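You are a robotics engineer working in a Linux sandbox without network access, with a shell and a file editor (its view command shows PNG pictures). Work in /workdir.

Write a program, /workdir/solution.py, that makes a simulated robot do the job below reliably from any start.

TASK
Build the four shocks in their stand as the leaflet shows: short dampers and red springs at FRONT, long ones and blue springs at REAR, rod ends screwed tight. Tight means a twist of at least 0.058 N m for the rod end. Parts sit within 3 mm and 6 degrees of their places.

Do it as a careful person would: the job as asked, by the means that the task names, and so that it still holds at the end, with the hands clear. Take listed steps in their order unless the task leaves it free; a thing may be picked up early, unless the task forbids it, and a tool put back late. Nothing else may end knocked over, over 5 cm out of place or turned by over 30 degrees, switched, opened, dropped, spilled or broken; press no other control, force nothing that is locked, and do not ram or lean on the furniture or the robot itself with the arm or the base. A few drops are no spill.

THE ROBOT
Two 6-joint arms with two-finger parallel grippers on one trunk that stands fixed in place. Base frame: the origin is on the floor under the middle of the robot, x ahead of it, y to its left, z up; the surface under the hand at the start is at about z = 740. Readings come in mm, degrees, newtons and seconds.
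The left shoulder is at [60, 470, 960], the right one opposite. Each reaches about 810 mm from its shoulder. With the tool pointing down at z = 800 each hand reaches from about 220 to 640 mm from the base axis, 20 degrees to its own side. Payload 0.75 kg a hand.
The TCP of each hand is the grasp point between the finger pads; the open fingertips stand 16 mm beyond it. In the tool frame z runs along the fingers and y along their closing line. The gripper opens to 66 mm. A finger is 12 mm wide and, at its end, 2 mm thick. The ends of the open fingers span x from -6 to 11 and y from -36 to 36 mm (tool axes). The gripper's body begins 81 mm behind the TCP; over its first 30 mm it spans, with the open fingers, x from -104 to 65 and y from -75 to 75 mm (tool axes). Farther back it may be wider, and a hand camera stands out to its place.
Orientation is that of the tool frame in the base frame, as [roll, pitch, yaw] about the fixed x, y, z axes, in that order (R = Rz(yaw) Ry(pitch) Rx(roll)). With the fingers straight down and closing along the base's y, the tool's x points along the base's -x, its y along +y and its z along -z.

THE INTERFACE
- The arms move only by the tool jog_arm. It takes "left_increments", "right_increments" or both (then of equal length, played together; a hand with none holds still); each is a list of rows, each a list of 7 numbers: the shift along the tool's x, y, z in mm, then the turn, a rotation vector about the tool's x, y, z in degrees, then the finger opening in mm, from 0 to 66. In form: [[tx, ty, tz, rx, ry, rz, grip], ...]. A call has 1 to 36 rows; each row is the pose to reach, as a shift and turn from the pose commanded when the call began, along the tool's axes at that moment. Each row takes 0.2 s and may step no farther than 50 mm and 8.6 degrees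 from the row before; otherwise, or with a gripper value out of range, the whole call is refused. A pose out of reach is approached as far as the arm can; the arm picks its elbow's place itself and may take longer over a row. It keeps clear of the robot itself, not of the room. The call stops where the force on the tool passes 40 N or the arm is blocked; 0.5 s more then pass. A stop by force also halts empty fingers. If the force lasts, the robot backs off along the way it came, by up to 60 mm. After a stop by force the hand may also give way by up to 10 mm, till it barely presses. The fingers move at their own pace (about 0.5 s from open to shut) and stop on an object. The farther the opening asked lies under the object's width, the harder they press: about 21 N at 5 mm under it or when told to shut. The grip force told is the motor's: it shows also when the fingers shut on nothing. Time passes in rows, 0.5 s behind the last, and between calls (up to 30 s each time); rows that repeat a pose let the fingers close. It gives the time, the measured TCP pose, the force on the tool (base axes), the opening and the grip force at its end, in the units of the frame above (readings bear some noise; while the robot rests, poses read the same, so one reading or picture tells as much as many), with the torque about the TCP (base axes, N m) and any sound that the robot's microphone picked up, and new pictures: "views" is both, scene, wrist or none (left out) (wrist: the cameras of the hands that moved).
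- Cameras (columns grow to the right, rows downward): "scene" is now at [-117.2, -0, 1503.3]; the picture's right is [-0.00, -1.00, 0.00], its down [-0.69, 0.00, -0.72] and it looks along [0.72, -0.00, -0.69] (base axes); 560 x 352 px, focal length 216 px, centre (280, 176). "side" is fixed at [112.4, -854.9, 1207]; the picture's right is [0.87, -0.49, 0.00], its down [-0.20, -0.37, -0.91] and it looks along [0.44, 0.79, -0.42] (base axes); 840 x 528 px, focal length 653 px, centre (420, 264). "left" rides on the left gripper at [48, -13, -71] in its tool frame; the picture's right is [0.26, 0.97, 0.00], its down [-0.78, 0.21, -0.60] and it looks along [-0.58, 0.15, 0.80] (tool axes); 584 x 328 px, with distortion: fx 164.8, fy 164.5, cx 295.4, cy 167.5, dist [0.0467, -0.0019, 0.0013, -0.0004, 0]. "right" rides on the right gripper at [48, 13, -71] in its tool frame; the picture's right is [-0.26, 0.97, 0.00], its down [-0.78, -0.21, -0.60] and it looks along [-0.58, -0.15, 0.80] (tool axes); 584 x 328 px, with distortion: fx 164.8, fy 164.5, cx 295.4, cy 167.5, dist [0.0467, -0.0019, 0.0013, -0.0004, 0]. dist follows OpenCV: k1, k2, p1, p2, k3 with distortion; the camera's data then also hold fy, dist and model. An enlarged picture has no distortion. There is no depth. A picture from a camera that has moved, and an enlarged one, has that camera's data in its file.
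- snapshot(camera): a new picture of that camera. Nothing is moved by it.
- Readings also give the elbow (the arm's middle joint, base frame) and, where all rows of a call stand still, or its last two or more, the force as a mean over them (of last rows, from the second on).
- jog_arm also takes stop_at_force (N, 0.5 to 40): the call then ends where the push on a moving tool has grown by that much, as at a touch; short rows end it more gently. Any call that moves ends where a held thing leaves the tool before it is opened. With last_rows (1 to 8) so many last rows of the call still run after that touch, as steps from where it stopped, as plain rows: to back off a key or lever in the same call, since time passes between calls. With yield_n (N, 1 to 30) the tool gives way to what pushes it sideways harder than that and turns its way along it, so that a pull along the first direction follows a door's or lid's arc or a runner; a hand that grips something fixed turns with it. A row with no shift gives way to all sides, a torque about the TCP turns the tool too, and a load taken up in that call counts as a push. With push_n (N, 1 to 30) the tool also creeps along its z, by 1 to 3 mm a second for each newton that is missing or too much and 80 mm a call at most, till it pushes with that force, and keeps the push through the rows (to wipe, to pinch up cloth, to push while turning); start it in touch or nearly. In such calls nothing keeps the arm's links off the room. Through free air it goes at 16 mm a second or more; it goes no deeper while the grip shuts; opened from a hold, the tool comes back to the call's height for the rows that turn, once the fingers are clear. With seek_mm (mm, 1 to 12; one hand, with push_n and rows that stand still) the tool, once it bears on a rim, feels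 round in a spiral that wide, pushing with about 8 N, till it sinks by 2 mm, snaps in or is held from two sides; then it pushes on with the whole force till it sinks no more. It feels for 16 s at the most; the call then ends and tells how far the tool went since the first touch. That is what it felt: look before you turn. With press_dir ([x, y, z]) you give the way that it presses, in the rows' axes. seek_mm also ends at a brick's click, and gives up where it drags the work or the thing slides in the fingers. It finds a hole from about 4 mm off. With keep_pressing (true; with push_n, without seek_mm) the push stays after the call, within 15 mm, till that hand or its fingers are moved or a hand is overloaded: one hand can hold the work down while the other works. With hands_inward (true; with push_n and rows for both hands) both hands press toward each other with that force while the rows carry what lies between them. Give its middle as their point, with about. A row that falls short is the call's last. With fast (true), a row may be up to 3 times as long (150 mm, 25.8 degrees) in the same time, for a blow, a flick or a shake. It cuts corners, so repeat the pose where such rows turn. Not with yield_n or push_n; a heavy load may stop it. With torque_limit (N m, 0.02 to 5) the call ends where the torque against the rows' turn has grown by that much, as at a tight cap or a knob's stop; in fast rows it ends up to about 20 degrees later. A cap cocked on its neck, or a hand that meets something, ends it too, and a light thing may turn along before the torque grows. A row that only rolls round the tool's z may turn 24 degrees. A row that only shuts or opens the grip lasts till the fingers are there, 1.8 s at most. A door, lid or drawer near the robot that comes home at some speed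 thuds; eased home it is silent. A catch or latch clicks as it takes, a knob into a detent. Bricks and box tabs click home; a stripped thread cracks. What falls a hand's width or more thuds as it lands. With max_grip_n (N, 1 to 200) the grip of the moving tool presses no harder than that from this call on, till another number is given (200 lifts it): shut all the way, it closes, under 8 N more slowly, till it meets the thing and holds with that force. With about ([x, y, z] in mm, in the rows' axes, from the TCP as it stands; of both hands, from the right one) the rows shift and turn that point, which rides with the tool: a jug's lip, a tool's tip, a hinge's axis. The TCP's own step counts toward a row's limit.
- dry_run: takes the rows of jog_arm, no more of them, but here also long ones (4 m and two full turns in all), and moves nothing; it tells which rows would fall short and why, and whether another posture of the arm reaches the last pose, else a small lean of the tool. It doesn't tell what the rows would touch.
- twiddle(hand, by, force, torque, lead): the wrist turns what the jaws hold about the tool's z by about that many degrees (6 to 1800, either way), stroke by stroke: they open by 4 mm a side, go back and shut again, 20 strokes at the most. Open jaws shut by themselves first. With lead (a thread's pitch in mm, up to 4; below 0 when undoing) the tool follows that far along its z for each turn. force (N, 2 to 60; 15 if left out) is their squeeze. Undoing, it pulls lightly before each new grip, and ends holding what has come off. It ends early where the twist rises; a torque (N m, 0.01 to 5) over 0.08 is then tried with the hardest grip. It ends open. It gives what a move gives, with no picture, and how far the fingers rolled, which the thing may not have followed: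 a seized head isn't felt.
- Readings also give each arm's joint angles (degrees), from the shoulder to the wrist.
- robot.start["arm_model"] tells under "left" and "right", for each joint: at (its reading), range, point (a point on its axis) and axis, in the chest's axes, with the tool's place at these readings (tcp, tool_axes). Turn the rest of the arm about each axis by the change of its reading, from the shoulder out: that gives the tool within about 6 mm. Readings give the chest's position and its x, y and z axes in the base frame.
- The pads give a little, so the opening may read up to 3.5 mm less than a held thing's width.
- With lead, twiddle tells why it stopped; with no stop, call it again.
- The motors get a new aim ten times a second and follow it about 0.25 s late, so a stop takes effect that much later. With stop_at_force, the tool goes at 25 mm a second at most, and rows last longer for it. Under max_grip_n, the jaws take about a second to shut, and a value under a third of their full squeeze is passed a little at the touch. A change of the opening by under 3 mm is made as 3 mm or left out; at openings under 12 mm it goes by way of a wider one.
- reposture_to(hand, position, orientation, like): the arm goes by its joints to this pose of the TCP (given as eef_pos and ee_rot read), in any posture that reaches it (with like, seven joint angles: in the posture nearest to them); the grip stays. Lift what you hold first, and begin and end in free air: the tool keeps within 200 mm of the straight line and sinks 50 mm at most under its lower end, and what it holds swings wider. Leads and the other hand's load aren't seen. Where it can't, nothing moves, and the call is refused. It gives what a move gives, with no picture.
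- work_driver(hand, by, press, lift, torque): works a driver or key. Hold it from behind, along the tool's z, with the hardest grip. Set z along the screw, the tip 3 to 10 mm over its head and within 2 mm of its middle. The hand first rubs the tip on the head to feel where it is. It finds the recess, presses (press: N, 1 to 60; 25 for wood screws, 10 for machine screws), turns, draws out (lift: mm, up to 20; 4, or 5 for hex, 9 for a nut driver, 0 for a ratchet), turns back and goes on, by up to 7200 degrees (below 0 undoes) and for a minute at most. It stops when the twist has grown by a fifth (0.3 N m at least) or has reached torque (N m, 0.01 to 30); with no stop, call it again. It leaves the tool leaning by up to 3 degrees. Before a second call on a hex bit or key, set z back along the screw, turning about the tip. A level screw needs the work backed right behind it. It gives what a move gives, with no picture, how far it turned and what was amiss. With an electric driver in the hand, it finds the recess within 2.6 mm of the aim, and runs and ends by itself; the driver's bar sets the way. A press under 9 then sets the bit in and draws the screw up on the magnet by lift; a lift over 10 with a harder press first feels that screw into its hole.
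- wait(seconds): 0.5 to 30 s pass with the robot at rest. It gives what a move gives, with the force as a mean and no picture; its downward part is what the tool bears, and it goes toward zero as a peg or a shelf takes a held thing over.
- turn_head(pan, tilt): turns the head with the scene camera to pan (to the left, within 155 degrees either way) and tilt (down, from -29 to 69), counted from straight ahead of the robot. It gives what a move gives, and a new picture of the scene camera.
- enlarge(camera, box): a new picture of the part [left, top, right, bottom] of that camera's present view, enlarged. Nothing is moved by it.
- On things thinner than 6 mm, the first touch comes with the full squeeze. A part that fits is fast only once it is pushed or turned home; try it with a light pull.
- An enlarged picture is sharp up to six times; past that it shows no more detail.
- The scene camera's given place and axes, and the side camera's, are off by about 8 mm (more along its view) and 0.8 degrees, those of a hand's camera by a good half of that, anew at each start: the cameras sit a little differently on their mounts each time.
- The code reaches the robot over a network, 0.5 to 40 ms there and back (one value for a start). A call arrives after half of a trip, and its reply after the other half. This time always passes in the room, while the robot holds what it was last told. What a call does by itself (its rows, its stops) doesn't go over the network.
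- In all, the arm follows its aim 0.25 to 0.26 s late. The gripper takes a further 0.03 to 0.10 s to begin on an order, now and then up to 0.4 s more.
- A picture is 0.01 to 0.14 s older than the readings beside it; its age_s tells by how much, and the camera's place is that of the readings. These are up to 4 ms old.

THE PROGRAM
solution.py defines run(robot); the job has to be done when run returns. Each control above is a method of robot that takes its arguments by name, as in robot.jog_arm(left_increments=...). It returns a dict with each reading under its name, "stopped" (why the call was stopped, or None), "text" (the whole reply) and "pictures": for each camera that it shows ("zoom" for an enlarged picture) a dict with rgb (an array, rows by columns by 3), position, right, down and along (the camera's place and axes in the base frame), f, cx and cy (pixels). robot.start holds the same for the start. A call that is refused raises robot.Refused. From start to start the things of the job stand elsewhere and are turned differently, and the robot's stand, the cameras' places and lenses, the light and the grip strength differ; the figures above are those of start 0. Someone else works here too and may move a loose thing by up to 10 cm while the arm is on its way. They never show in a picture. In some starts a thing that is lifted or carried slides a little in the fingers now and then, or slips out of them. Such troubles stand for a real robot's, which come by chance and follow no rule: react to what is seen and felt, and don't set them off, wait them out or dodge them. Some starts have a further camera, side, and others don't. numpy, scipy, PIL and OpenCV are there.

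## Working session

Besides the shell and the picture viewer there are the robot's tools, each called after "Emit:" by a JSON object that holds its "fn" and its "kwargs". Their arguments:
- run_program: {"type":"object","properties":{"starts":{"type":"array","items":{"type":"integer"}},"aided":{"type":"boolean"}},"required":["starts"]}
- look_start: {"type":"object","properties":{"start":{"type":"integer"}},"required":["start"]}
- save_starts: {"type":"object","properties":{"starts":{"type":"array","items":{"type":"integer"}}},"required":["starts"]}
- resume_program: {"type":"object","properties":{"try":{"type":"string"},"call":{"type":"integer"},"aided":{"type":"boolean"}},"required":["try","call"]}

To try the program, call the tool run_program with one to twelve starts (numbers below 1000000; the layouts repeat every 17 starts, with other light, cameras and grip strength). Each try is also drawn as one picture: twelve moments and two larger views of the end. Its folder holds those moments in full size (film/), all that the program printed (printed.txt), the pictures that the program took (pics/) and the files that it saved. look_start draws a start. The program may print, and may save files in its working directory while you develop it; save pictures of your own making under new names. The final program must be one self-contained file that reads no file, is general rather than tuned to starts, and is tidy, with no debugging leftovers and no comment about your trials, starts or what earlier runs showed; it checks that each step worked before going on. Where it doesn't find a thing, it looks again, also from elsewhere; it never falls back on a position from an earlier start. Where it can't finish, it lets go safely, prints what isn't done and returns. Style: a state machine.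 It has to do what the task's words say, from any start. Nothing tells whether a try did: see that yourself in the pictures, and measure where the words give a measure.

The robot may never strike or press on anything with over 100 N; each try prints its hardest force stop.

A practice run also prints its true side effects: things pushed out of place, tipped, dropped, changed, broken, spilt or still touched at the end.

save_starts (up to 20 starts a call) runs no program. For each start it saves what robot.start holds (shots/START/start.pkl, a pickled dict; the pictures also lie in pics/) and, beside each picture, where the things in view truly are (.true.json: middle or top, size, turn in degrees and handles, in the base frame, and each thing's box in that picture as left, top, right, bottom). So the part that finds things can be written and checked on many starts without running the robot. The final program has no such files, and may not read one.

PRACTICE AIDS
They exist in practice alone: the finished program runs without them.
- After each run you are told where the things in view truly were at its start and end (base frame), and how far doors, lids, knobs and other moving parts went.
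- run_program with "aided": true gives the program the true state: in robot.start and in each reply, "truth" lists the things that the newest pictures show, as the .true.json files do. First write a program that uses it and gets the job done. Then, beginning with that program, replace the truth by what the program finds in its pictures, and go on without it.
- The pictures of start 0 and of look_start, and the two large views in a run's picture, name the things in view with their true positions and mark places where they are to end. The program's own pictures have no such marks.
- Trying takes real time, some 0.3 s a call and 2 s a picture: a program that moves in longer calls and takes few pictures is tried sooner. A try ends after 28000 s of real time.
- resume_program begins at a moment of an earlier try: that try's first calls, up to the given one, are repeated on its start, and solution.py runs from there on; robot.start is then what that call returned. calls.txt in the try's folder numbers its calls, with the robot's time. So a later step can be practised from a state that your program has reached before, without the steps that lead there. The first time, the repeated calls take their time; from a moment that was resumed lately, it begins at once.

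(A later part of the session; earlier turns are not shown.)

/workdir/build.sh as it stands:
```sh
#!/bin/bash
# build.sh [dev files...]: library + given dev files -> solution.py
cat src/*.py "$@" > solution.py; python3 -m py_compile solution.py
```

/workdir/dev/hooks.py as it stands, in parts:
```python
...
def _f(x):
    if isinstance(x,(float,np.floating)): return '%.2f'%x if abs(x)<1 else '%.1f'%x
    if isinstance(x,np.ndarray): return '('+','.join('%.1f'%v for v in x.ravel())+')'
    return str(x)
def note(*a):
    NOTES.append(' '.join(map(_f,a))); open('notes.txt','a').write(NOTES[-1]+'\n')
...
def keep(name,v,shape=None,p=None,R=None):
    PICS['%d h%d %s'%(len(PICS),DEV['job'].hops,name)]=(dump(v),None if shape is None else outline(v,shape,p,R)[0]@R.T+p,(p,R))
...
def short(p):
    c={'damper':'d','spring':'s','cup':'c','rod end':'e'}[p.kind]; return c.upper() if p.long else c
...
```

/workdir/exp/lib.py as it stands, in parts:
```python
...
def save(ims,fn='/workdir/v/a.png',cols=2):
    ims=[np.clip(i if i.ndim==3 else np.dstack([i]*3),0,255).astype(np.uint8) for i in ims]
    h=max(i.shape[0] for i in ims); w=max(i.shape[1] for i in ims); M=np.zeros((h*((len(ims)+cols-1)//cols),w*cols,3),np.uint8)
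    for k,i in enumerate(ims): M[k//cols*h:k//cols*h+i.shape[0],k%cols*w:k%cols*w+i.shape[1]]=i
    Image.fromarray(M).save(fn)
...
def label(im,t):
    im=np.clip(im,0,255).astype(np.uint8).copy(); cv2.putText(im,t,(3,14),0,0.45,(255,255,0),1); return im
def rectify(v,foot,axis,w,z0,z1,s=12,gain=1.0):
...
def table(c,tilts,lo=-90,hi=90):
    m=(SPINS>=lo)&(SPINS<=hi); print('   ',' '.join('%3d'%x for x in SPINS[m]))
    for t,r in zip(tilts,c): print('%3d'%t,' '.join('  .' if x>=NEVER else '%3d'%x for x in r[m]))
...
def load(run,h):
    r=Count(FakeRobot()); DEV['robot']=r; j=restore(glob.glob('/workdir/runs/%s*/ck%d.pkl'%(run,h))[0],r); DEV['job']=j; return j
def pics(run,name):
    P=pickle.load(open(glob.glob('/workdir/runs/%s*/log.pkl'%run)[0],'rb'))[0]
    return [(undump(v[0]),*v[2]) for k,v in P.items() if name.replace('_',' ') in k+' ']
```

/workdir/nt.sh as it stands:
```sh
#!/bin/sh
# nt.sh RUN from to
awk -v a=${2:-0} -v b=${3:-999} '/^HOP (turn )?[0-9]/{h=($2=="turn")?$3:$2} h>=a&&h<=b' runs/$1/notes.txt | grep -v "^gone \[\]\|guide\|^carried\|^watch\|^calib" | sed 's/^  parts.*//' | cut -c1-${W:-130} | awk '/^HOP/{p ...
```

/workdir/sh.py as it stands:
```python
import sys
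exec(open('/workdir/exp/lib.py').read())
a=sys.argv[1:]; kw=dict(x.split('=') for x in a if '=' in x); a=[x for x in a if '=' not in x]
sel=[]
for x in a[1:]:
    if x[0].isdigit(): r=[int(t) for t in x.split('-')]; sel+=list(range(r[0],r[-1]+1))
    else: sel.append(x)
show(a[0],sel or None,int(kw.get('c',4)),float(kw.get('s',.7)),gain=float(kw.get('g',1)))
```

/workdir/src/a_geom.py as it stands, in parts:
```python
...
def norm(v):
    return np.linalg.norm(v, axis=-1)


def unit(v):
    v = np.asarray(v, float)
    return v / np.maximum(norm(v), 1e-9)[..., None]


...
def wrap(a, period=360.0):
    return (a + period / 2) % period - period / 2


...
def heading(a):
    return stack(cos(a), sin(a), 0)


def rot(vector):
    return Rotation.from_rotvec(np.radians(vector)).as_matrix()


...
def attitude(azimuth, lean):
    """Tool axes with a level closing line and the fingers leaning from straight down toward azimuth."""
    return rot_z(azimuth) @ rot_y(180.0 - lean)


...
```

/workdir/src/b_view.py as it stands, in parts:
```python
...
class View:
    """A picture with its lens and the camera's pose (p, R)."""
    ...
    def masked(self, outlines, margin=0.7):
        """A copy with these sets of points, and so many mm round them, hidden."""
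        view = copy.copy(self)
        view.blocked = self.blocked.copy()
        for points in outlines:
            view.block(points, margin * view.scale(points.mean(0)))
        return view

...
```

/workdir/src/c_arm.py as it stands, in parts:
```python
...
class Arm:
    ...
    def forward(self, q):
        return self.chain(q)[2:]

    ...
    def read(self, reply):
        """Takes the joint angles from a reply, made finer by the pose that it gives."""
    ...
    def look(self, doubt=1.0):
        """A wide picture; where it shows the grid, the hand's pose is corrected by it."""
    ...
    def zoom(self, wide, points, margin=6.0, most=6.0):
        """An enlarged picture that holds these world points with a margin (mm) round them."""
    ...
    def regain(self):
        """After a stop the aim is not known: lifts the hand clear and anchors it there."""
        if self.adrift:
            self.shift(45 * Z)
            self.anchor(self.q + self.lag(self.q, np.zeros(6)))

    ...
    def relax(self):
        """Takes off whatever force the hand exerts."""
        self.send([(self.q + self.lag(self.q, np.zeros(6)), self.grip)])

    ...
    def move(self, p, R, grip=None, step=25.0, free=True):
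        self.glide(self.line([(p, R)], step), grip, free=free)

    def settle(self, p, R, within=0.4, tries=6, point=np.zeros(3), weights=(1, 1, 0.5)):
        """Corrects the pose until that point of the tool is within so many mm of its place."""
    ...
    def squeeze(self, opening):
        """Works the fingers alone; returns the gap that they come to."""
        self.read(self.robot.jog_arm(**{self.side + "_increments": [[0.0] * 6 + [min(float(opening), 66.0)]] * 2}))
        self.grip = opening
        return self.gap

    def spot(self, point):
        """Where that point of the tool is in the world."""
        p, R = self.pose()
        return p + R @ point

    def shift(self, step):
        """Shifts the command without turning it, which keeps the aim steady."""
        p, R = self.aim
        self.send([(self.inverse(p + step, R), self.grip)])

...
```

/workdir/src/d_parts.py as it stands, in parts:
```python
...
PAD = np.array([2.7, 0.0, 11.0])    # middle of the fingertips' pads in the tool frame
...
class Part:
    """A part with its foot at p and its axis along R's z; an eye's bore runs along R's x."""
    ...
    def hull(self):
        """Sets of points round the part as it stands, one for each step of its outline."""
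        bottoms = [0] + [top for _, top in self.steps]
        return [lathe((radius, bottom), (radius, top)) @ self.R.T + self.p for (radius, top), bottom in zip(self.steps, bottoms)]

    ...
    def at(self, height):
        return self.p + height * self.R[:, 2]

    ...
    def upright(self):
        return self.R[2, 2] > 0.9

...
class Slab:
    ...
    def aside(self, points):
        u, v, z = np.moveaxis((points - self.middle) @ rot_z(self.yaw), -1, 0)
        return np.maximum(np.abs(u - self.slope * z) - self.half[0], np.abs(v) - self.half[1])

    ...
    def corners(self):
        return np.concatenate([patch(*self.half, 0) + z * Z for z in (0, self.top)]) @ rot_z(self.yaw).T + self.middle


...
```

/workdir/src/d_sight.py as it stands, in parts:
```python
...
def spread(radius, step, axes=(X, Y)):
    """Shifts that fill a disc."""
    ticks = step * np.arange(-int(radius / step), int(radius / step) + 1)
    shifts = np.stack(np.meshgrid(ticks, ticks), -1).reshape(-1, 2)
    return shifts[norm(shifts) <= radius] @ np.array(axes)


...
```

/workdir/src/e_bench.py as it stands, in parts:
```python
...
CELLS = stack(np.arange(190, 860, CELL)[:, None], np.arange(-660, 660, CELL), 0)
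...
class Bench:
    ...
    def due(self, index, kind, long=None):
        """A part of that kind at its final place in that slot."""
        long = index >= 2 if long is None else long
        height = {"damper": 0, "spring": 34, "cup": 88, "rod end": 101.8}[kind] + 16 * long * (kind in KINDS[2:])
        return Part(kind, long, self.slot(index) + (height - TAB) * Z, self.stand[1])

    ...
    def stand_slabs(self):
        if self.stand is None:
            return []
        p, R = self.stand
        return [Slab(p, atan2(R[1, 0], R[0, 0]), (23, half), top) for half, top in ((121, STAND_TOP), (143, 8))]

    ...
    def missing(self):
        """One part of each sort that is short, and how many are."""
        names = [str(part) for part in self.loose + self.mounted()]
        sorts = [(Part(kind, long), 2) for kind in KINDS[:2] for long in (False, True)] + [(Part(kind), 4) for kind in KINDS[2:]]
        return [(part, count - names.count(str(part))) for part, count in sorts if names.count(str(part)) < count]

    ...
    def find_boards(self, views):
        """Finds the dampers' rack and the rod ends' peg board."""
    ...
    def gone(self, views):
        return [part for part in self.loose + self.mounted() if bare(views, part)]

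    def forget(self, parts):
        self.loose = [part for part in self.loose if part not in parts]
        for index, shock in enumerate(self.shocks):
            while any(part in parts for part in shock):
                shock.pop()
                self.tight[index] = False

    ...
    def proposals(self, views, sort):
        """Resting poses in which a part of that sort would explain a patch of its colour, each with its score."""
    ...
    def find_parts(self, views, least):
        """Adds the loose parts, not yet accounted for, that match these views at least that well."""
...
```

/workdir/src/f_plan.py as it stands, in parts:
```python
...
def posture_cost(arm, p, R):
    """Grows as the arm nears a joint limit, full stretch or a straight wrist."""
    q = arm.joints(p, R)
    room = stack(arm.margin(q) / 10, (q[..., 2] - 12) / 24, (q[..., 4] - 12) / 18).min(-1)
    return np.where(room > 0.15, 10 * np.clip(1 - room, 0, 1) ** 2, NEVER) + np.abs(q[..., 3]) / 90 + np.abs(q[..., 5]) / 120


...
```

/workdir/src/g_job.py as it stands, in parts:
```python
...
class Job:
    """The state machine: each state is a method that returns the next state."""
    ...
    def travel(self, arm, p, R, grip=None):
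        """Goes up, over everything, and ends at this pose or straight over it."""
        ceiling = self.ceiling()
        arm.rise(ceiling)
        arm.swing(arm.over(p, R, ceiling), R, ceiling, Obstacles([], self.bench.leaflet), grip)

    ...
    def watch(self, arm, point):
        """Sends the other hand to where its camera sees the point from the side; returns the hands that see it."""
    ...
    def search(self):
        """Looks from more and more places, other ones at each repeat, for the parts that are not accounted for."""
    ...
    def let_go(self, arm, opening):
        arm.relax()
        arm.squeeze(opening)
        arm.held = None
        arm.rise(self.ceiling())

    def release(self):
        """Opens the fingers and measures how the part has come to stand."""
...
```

```bash
cd /workdir && cat > dev/t18.py <<'E'

RESUME='/workdir/runs/037_start7/ck11.pkl'
CONDS=[('now',8.5,200,[],14),('high',11.5,200,[],14),('light',8.5,6,[],14),('staged',8.5,200,[22.5,25.5],14)]*2
def _t(self):
  try:
    B=self.bench; W,A=self.arms; r=self.robot; o=r.jog_arm(left_increments=[[0,0,0,0,0,0,36]]*2)
    for a in self.arms: a.read(o); a.aim=a.forward(a.q); a.grip=a.gap; a.adrift=True; a.regain()
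    cup=B.due(1,'cup'); R=attitude(-37,25); A.look()
    def truth():
        o=r.snapshot(camera='left'); f=lambda n,z:min((t for t in o['truth'] if n in t['name']),key=lambda t:norm(np.array(t['centre'])-[505,78,z]))
        t,s=f('cup',846),f('red',814); return np.array(t['centre'])-[505,78,846],np.array([t['yaw'],s['yaw']])
    for name,h,force,stages,n in CONDS:
        out=[]; c=cup.at(h)
        for k in range(n):
            e=A.settle(c-R@PAD,R,0.9,4); A.read(r.jog_arm(left_increments=[[0]*7]*(2 if force>50 else 6),max_grip_n=force)); A.grip=0
            g=A.gap; A.shift(-3*Z); A.relax(); z=A.spot(PAD)[2]-cup.p[2]; c0,y0=truth()
            for s in stages: A.squeeze(s)
            A.squeeze(36); c1,y1=truth(); d=wrap(y1-y0)
            out.append(('.' if np.abs(d).max()<3 else '%d/%d'%tuple(d))+('' if norm(c1)<1.5 else _f(c0)+_f(c1)))
            if norm(c1[:2])>2.5:
                A.move(c+25*Z-R@PAD,R); r.wait(seconds=10); keep('kick',A.zoom(A.look(),[c],16)); c1=truth()[0]; out.append(_f(c1))
                if norm(c1[:2])>2.5: note(name,g,z,' '.join(out)); return None
        note(name,g,z,' '.join(out))
  except Trouble as t: note(t)
  return None
_t.__name__='choose'; Job.choose=_t
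E
./build.sh dev/hooks.py dev/t18.py
```

```text
(no output)
```

Emit:
{"fn": "resume_program", "kwargs": {"try": "037_start7", "call": 720, "aided": true}}

```text
start 7: the program ran to its end; ended at 1885 s after 1052 calls; force stops 0; side effects: none; picture: runs/049_start7/film.png
truly, at the start (base frame, mm): short damper middle [598.0, 239.0, 801.0], turned -91.0 degrees; red spring middle [522.0, 267.0, 769.0], turned -67.0 degrees; spring cup middle [329.0, -97.0, 747.0], turned -126.0 degrees; short damper middle [584.0, 334.0, 801.0], turned -84.0 degrees; red spring middle [409.0, 357.0, 769.0], turned -47.0 degrees; spring cup middle [610.0, 57.0, 747.0], turned 163.0 degrees; long damper middle [591.0, 287.0, 809.0], turned -77.0 degrees; blue spring middle [387.0, 135.0, 777.0], turned 64.0 degrees; spring cup middle [596.0, -66.0, 747.0], turned 43.0 degrees; long damper middle [605.0, 192.0, 809.0], turned -70.0 degrees; blue spring middle [357.0, 257.0, 777.0], turned 121.0 degrees; spring cup middle [444.0, -13.0, 747.0], turned 38.0 degrees; rod end middle [642.0, -85.0, 747.0], turned -51.0 degrees; rod end middle [578.0, -235.0, 759.0], turned 104.0 degrees; rod end middle [542.0, -266.0, 759.0], turned -98.0 degrees; rod end middle [526.0, -295.0, 766.0], turned -99.0 degrees
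truly, at the end (base frame, mm): short damper middle [505.0, 134.0, 805.0], turned -90.0 degrees; red spring middle [505.0, 134.0, 814.0], turned -96.0 degrees; spring cup middle [504.0, 77.0, 846.0], turned -109.0 degrees; short damper middle [505.0, 78.0, 805.0], turned -90.0 degrees; red spring middle [504.0, 77.0, 814.0], turned 9.0 degrees; spring cup middle [610.0, 57.0, 747.0], turned 163.0 degrees; long damper middle [505.0, -34.0, 813.0], turned -90.0 degrees; blue spring middle [505.0, -35.0, 822.0], turned 64.0 degrees; spring cup middle [596.0, -66.0, 747.0], turned 43.0 degrees; long damper middle [505.0, 22.0, 813.0], turned -91.0 degrees; blue spring middle [506.0, 22.0, 822.0], turned -13.0 degrees; spring cup middle [444.0, -13.0, 747.0], turned 38.0 degrees; rod end middle [420.0, -138.0, 747.0], turned 58.0 degrees; rod end middle [354.0, -211.0, 745.0], turned 133.0 degrees; rod end middle [542.0, -266.0, 759.0], turned -98.0 degrees; rod end middle [526.0, -295.0, 766.0], turned -99.0 degrees
Not done: shock 1 from the front lacks its cup, rod end.
Not done: shock 2 from the front lacks its cup, rod end.
Not done: shock 3 from the front lacks its cup, rod end.
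Not done: shock 4 from the front lacks its cup, rod end.
hops 10 calls 1726 464 s cpu 5 [] [] []
```

```bash
cd /workdir && cut -c1-300 runs/049_start7/notes.txt
```

```text
now 23.8 8.2 . . . . . . -22/-22 . . . . . . .
high 23.2 11.8 . . -9/0 . . . . . . . . . . -8/6
light 24.6 7.7 . . . -30/-19 -38/-22(0.0,-2.0,0.0)(-4.0,2.0,0.0) (0.0,0.0,0.0) -8/-7(1.0,-1.0,1.0)(0.0,3.0,0.0) (0.0,0.0,0.0) . -108/-35(0.0,-1.0,0.0)(0.0,-6.0,1.0) (0.0,0.0,0.0) . . -20/-20(1.0,-3.0,1.0)(0.0,-3.0,0.0) (0.0,0.0,0.0) . . -25/-26(-1.0,-2.0,1.0)(1.0,-5.0,2.0) (0.0,0.0,0.0)
staged 23.7 8.3 . . -20/-13 -5/-1 -102/-51(0.0,-3.0,0.0)(1.0,-4.0,0.0) (0.0,-1.0,0.0) . . . . . . . . .
now 23.5 9.5 . . . -54/-17 -24/11 . . -27/-15 . . . . . -8/-3
high 23.2 13.2 -63/-2(1.0,-2.0,1.0)(0.0,-2.0,1.0) -39/-14 -47/-19 -13/23 . . . . . . -20/-12 -146/-91(-2.0,-3.0,1.0)(-6.0,7.0,1.0) (0.0,0.0,0.0) -33/-10(0.0,-3.0,1.0)(-1.0,7.0,1.0) (0.0,1.0,0.0) -41/-25
light 24.6 9.5 -1/-7 -7/-9(-1.0,-2.0,1.0)(-1.0,2.0,0.0) -10/-5 . . -30/-16 . -4/-7 1/-7 . -30/0(-1.0,-4.0,1.0)(1.0,-5.0,0.0) (0.0,0.0,0.0) -85/-34 . -18/5
staged 23.5 9.9 -4/-4 3/0 . -56/-18 -45/-15 7/2 6/-22 -47/-12 . 3/-4 -19/-12 . 8/-2 .
```

```bash
cd /workdir
grep -l "left the tool" runs/03[4-7]_*/notes.txt; grep -B6 -A12 "left the tool" runs/037_start3/notes.txt | cut -c1-230 | head -60; grep -h SOUND runs/03[4-7]*/notes.txt | cut -c1-150 | head
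```

```text
runs/037_start3/notes.txt
gone []
search 4 []
  parts e_(348,282,5)
HOP 36 e_(354,279) L -25/-40>-30/55(290,-140) c29 @2830
sight 0.98 0.99 (-0.0,0.5,-0.8) (0.0,-0.0,-0.6)
grip 0.88 13.7
STOPPED 2839 stopped in row 8 (left hand): the held thing left the tool; the commanded pose is now the measured one ['carry', 'travel', 'rise', 'move', 'glide', 'send']
SOUND 2839 heard: thud ['rise', 'move', 'glide', 'send']
TROUBLE carry the left arm was held up: stopped in row 8 (left hand): the held thing left the tool; the commanded pose is now the measured one
gone []
gone []
gone []
search 6 [('rod end', 1)]
  parts 
gone []
gone []
gone []
search 6 [('rod end', 1)]
  parts 
gone []
gone []
SOUND 2839 heard: thud ['rise', 'move', 'glide', 'send']
```

View /workdir/start0/pics/000_side.png

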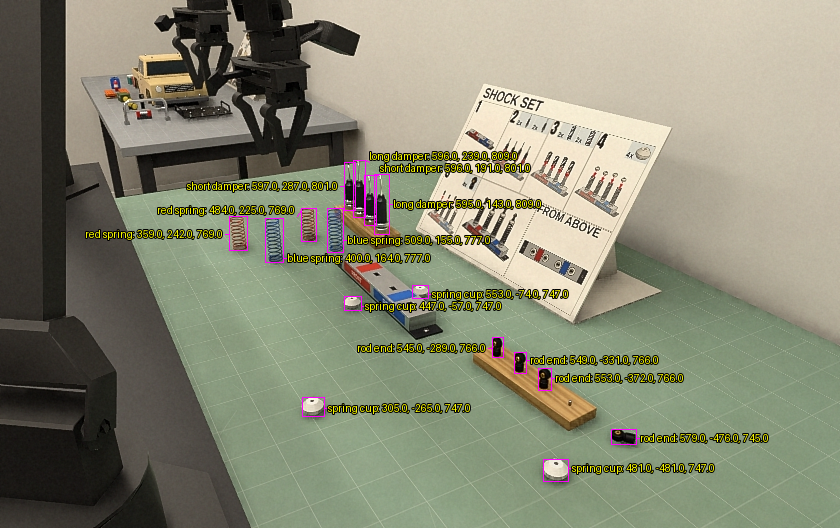

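```bash
cd /workdir && python3 - <<'E'
exec(open('/workdir/exp/lib.py').read())
ims=[]
for r in ('037_start3','038_start13','037_start6'):
    B=load(r,1).bench; I=np.zeros(B.table.shape+(3,)); I[B.table]=(0,120,0)
    for s in B.stand_slabs()+B.leaflet+B.deck+list(B.boards.values()): I[s.aside(CELLS)<0]+=(120,0,100)
    ims.append(label(I[::-1,::-1],r)); print(CELLS[B.table][:,:2].min(0),CELLS[B.table][:,:2].max(0),B.deck[0].middle)
save(ims,cols=2)
E
```

```text
[ 205. -645.] [842.5 642.5] [ 1.27 -0.59  0.  ]
[ 205. -645.] [842.5 642.5] [-3.32  1.63  0.  ]
[ 205. -645.] [842.5 642.5] [-0.39  2.24  0.  ]
```

View /workdir/v/a.png

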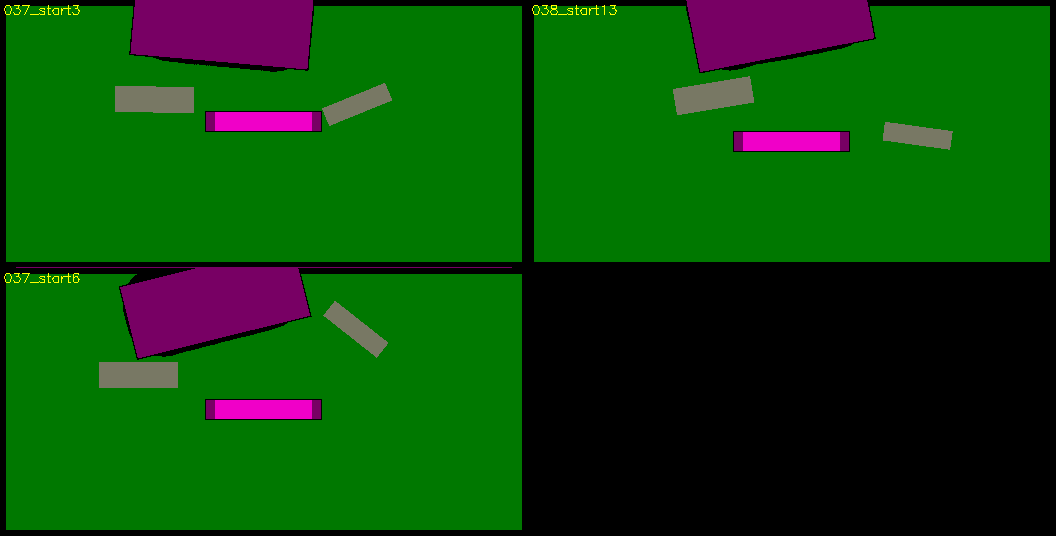

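```bash
cd /workdir && cat > exp/ms1.py <<'E'
exec(open('/workdir/exp/lib.py').read())
ims=[]
for run,kind,long,xy,z in (('037_start11','damper',False,(642,321),7.3),('037_start9','spring',True,(598,118),0)):
    B=load(run,1).bench; V=[v[0] for v in pics(run,'h0_pano')]; part=Part(kind,long,np.r_[xy,z])
    print(run,len(V),[(k,b.middle.round(),round(b.yaw),b.half.round()) for k,b in B.boards.items()],[(short(p),p.p.round()) for p in B.loose if p.kind==kind])
    outl=[s.corners() for s in B.stand_slabs()]; M=[v.masked(outl+[q for p in B.loose for q in p.hull()],1.5) for v in V]
    print(' match',[round(search([v],part.shape,[(part.p,part.R)],spread(4,1))[0],2) for v in M],search(M,part.shape,[(part.p,part.R)],spread(4,1))[0])
    print(' props',[(round(s,2),p.p.round(),p.upright()) for s,p in B.proposals(M,Part(kind,long))])
    for v in M:
        w=View.__new__(View); w.__dict__.update(v.__dict__); w.rgb=v.rgb+v.blocked[...,None]*[70,0,0]; ims.append(rectify(w,part.p,Z,32,-10,110,s=3,gain=.7))
save(ims,cols=6)
E
python3 exp/ms1.py
```

```text
037_start11 6 [(13.8, array([ 464., -293.,    0.]), 10, array([23., 85.])), (22.0, array([623., 252.,   0.]), -18, array([31., 98.]))] [('d', array([614., 229.,   7.])), ('D', array([599., 184.,   7.])), ('D', array([628., 275.,   7.]))]
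 match [np.float64(1.0), np.float64(0.07), np.float64(0.99), np.float64(0.0), np.float64(0.0), np.float64(0.96)] 0.9012669920921326
 props [(np.float64(0.74), array([641., 319.,   7.]), np.True_), (np.float64(0.45), array([709., 285.,  38.]), np.False_)]
037_start9 6 [(22.0, array([584., 331.,   0.]), -8, array([31., 98.])), (13.8, array([ 637., -237.,    0.]), -19, array([23., 85.]))] [('S', array([443., 345.,  -0.])), ('s', array([596., 176.,  -0.])), ('s', array([474., 404.,  -1.]))]
 match [np.float64(0.72), np.float64(0.56), np.float64(0.78), np.float64(0.0), np.float64(0.61), np.float64(0.84)] 0.6804972887039185
 props [(np.float64(0.57), array([597., 120.,   0.]), np.True_)]
```

View /workdir/v/a.png

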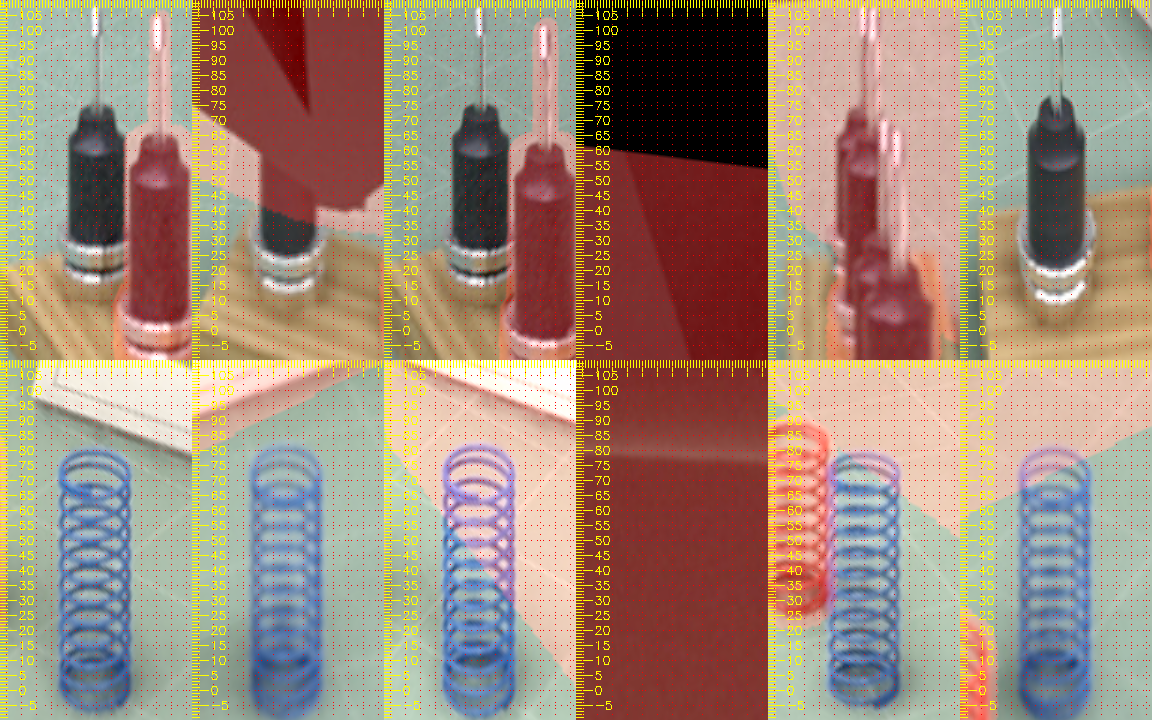

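```bash
cd /workdir && head -12 runs/037_start11/notes.txt | cut -c1-260; head -9 runs/037_start9/notes.txt | cut -c1-260; cat > exp/ms2.py <<'E'
exec(open('/workdir/exp/lib.py').read())
for run in ('037_start11','037_start9'):
    B=load(run,1).bench; V=[v[0] for v in pics(run,'h0_pano')]; B.loose=[]
    for k,least in ((2,.8),(4,.7),(6,.5)):
        B.find_boards(V[:k]); g=B.gone(V[:k]); B.forget(g); B.find_parts(V[:k],least); print(run,k,[(short(p),p.p.round()) for p in g],[(str(p),c) for p,c in B.missing()])
E
python3 exp/ms2.py
```

```text
calibrated 10 (-0.5,-0.2,0.1,2.0,-0.2,0.3) (1.1,-1.8,2.2)
calibrated 9 (0.2,-0.2,0.1,-0.7,-3.5,2.7) (-11.1,0.9,0.9)
gone []
gone []
gone ['short damper']
search 6 [('short damper', 1)]
  parts d(613,229,60) D(599,183,68) c(607,-5,7) e(467,-313,26) c(581,-150,7) e(475,-355,26) c(552,-262,7) c(355,-156,6) e(460,-272,26) S(362,68,36) s(456,287,28) S(432,200,36) s(397,123,28) e_(561,-216,4) D(628,275,68)
HOP 1 D(628,275) L -71/45>-52/45#2 c8 @149
sight 0.90 0.87 (0.3,-0.7,-0.2) (0.0,-0.0,0.0)
TROUBLE pick something is in the way of the long damper
gone []
gone []
calibrated 10 (-2.1,0.0,0.4,7.1,-1.5,-0.8) (-3.7,-5.8,0.5)
calibrated 10 (1.3,0.0,-0.1,-3.4,3.1,-0.3) (10.2,1.2,-0.7)
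gone []
gone []
gone []
search 6 [('blue spring', 1)]
  parts D(571,260,68) d(577,306,60) D(583,354,69) d(590,401,60) c(406,73,7) c(611,-15,7) c(499,-316,7) c(353,-208,6) S(442,345,36) e(643,-216,26) e(629,-256,26) e_(575,-96,5) s(596,176,28) s(473,404,27) e_(602,-300,20)
HOP 1 e_(573,-90) RP 23/25>82/25(414,-139)_ c46 @148
sight 0.86 0.97 (0.7,-0.2,-0.5) (-36.0,83.0,-4.6)
037_start11 2 [] [('short damper', 1), ('long damper', 1)]
037_start11 4 [] [('long damper', 1)]
037_start11 6 [('d', array([642., 290.,   7.]))] [('short damper', 1)]
037_start9 2 [] [('red spring', 2), ('blue spring', 1), ('rod end', 1)]
037_start9 4 [] [('blue spring', 1)]
037_start9 6 [] []
```

```bash
cd /workdir && W=130 ./nt.sh 037_start11 1 9 | cut -c1-520; python3 sh.py 037_start11 h1_sight h2_sight c=2 s=.8
```

```text
HOP 1 D(628,275) L -71/45>-52/45#2 c8 @149; sight 0.90 0.87 (0.3,-0.7,-0.2) (0,0,0); TROUBLE pick something is in the way of the long damper; search 4 []; 
HOP 2 D(598,184) L -39/60>-22/60#2 c20 @231; sight 0.89 0.85 (1.1,-0.4,-0.3) (0,0,0); grip 1.0 18.1; gauge 0.99 0.98 (-1.6,0.2,0.3) (-0.6,0.4,12.6); gauge 0.98 0.94 (-0.4,-0.6,0.3) (0,0,1.1); depth 14.4 22:(0.5,-0.2,2.1)(0,-0.7,-14.4); check 0.93 0.88 (1.3,2.2,-1.4) (-0.6,0.3,0); 
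HOP 3 D(627,275) L -32/60>-15/60#1 c42 @291; sight 0.91 0.87 (0.5,0.3,-0.2) (0,0,0); grip 1.1 18.1; gauge 0.99 0.94 (-0.9,0.7,1.1) (0,-0.4,2.7); depth 14.1 23:(-0.2,0.2,2.3)(0.3,0.2,-14.1); check 0.95 0.82 (1.6,2.8,-1.8) (-0.8,0.3,0); 
HOP 4 D(505,-21) R 0/35>0/35#3 c2 @347; sight 0.87 0.87 (0.7,-0.3,-0.4) (0,0,0); grip 0.74 18.1; gauge 0.99 0.99 (1.3,0.1,0.4) (0.1,-1.6,-5.1); depth 15.0 28:(-0.5,-0.3,2.1)(5.2,-2.0,-15.0); check 0.88 0.94 (-0.1,0.4,-0.4) (-0.1,0.1,0); 
HOP 5 d(639,320) L -62/30>-45/30#0 c2 @408; sight 0.77 0.79 (0.7,0.6,-0.1) (0,0.0,0); grip 0.33 18.1; gauge 0.89 0.98 (0.2,0.2,0.7) (-0.4,-0.1,1.4); depth 13.9 22:(-2.2,-0.7,1.6)(2.7,-0.3,-13.9); check 0.88 0.77 (-0.5,-0.1,-0.1) (-0.3,0.5,0); 
HOP 6 d(613,229) L -32/40>-15/40#1 c14 @461; sight 0.70 0.80 (0.4,-0.3,-0.1) (0,0.0,0); grip 1.6 18.1; gauge 0.96 0.91 (0.2,0.3,0.6) (-0.2,-0.7,-10.3); gauge 1.00 0.92 (0.3,-0.6,-0.2) (0,-0.4,0.4); depth 14.5 21:(-0.6,-0.4,1.4)(0.5,0.2,-14.5); check 0.87 0.85 (-0.4,-0.2,-0.3) (-0.2,0.8,0); 
HOP 7 S(362,68) R 60/25>23/25#2 c1 @520; sight 0.96 0.94 (0.2,0,0.2) (0,0,0); grip 0.48 23.8; gauge 0.90 0.94 (-0.3,0.1,1.4) (0.4,-1.0,0); depth 48.0 24:(1.1,0,1.1)(0.9,0,-21.4); check 0.91 0.90 (-0.5,0,-1.0) (0.1,-0.6,0); 
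HOP 8 s(397,123) L -83/30>-45/30#0 c2 @575; sight 1.00 1.0 (-0.2,0.4,-0.1) (0,0,0); grip 2.5 23.2; gauge 0.97 0.97 (1.3,-1.7,1.9) (-1.2,-1.0,0); depth 36.4 23:(0.6,-0.1,1.7)(0.3,0.2,-21.3); check 0.85 0.83 (-0.7,0.6,-0.7) (-0.2,-0.9,0); 
HOP 9 s(456,287) L -142/45>-15/45#1 c4 @632; sight 1.00 1.0 (0,0.1,0.2) (0,0,0); grip 0.56 23.8; gauge 0.96 0.94 (0.7,0,1.1) (0,-0.2,0); depth 36.2 22:(-0.8,-0.2,-0.2)(-1.0,-0.4,-23.8); check 0.88 0.81 (-1.5,-0.3,0.1) (0,-0.1,0); 
```

```bash
cd /workdir && cat > dev/t16.py <<'E'

RESUME='/workdir/runs/037_start7/ck12.pkl'
def _t(self):
  try:
    B=self.bench; A=self.arms[1]; cup=B.shocks[1][2]; off=np.array([-0.6,-4.7,0.6]); way=unit(-off*[1,1,0])
    R=attitude(-15,30); R=rot(25*heading(-15))@R; c=cup.p+off+14.5*Z-3.5*way
    print(R[:,1],posture_cost(A,c-R@PAD,R))
    self.travel(A,c-R@PAD,R,36); A.look(); eyes=self.watch(A,c); W=eyes[-1]
    def pic(n):
        keep(n,W.zoom(W.look(),[c+20*Z,c-40*Z],12)); keep(n,A.zoom(A.look(),[A.spot(PAD),A.spot(PAD)-5*Z],16)); note(n,A.spot(PAD)-c,A.gap,np.array(A.reply[A.side+'_contact_force']))
    A.move(c+20*Z-R@PAD,R); A.settle(c-R@PAD,R,0.7,5); pic('open'); A.squeeze(0); pic('shut'); self.robot.wait(seconds=5); A.squeeze(0); pic('5s')
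    self.let_go(A,36); pic('end')
  except Trouble as t: note(t)
  return None
_t.__name__='choose'; Job.choose=_t
E
./build.sh dev/hooks.py dev/t16.py
```

```text
(no output)
```

Emit:
{"fn": "resume_program", "kwargs": {"try": "037_start7", "call": 730}}

```text
start 7: the program ran to its end; ended at 835 s after 31 calls; force stops 0; side effects: none; picture: runs/050_start7/film.png
truly, at the start (base frame, mm): short damper middle [598.0, 239.0, 801.0], turned -91.0 degrees; red spring middle [522.0, 267.0, 769.0], turned -67.0 degrees; spring cup middle [329.0, -97.0, 747.0], turned -126.0 degrees; short damper middle [584.0, 334.0, 801.0], turned -84.0 degrees; red spring middle [409.0, 357.0, 769.0], turned -47.0 degrees; spring cup middle [610.0, 57.0, 747.0], turned 163.0 degrees; long damper middle [591.0, 287.0, 809.0], turned -77.0 degrees; blue spring middle [387.0, 135.0, 777.0], turned 64.0 degrees; spring cup middle [596.0, -66.0, 747.0], turned 43.0 degrees; long damper middle [605.0, 192.0, 809.0], turned -70.0 degrees; blue spring middle [357.0, 257.0, 777.0], turned 121.0 degrees; spring cup middle [444.0, -13.0, 747.0], turned 38.0 degrees; rod end middle [642.0, -85.0, 747.0], turned -51.0 degrees; rod end middle [578.0, -235.0, 759.0], turned 104.0 degrees; rod end middle [542.0, -266.0, 759.0], turned -98.0 degrees; rod end middle [526.0, -295.0, 766.0], turned -99.0 degrees
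truly, at the end (base frame, mm): short damper middle [505.0, 134.0, 805.0], turned -90.0 degrees; red spring middle [505.0, 134.0, 814.0], turned -96.0 degrees; spring cup middle [504.0, 75.0, 847.0], turned -140.0 degrees; short damper middle [505.0, 78.0, 805.0], turned -90.0 degrees; red spring middle [505.0, 77.0, 815.0], turned -110.0 degrees; spring cup middle [610.0, 57.0, 747.0], turned 163.0 degrees; long damper middle [505.0, -34.0, 813.0], turned -90.0 degrees; blue spring middle [505.0, -35.0, 822.0], turned 64.0 degrees; spring cup middle [596.0, -66.0, 747.0], turned 43.0 degrees; long damper middle [505.0, 22.0, 813.0], turned -91.0 degrees; blue spring middle [506.0, 22.0, 822.0], turned -13.0 degrees; spring cup middle [444.0, -13.0, 747.0], turned 38.0 degrees; rod end middle [420.0, -138.0, 747.0], turned 58.0 degrees; rod end middle [354.0, -211.0, 745.0], turned 133.0 degrees; rod end middle [542.0, -266.0, 759.0], turned -98.0 degrees; rod end middle [526.0, -295.0, 766.0], turned -99.0 degrees
[0.2 0.9 0.4] 0.812245514666464
Not done: shock 1 from the front lacks its cup, rod end.
Not done: shock 2 from the front lacks its rod end.
Not done: shock 3 from the front lacks its cup, rod end.
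Not done: shock 4 from the front lacks its cup, rod end.
hops 11 calls 761 16 s cpu 1 [] ['STOPPED 750 stopped in row 1 (left hand): the held thing left the tool; the commanded pose is now the measured'] []
```

```bash
cd /workdir && cut -c1-200 runs/050_start7/notes.txt; python3 sh.py 050_start7 0-7 c=4 s=.55
```

```text
watch 75.0 260.0 10.9
open (0.0,-0.8,-0.4) 36.0 (1.6,-3.2,-1.8)
shut (0.4,0.0,0.4) 21.4 (2.3,-2.6,0.4)
STOPPED 750 stopped in row 1 (left hand): the held thing left the tool; the commanded pose is now the measured one ['_run_code', '<module>', 'run', 'run', '_t', 'squeeze']
5s (-0.5,-2.7,7.5) 0.00 (-1.0,-0.5,1.1)
end (0.4,-4.9,54.5) 36.0 (8.0,-11.0,1.3)
```

View /workdir/v/a.png

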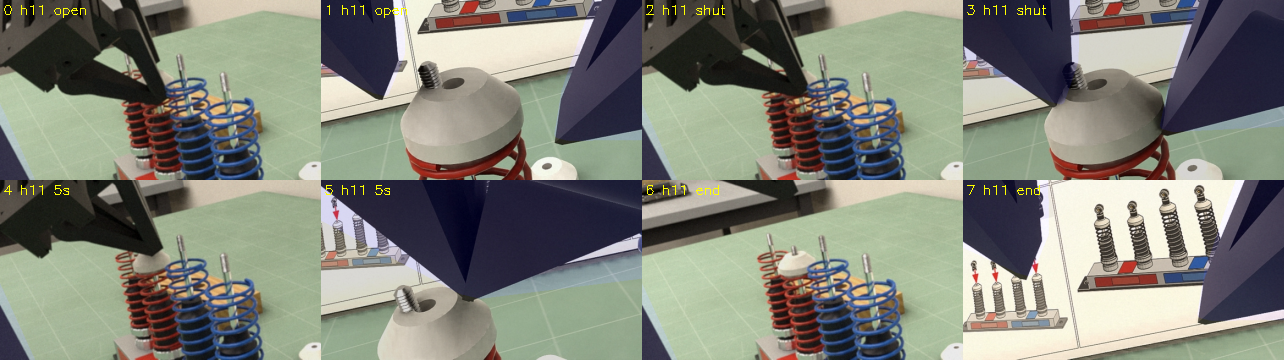

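```bash
cd /workdir; ls; wc -l src/*.py dev/hooks.py; cat dev/opt.py; cat build.sh
```

```text
__pycache__
build.sh
dev
exp
keep
mont.py
nt.sh
pics
runs
sh.py
shots
solution.py
src
start0
v
   100 src/a_geom.py
   244 src/b_view.py
   431 src/c_arm.py
   253 src/d_parts.py
   151 src/d_sight.py
   209 src/e_bench.py
   252 src/f_plan.py
   450 src/g_job.py
    70 dev/hooks.py
  2160 total
UNTIL=0
#!/bin/bash
# build.sh [dev files...]: library + given dev files -> solution.py
cat src/*.py "$@" > solution.py; python3 -m py_compile solution.py
```

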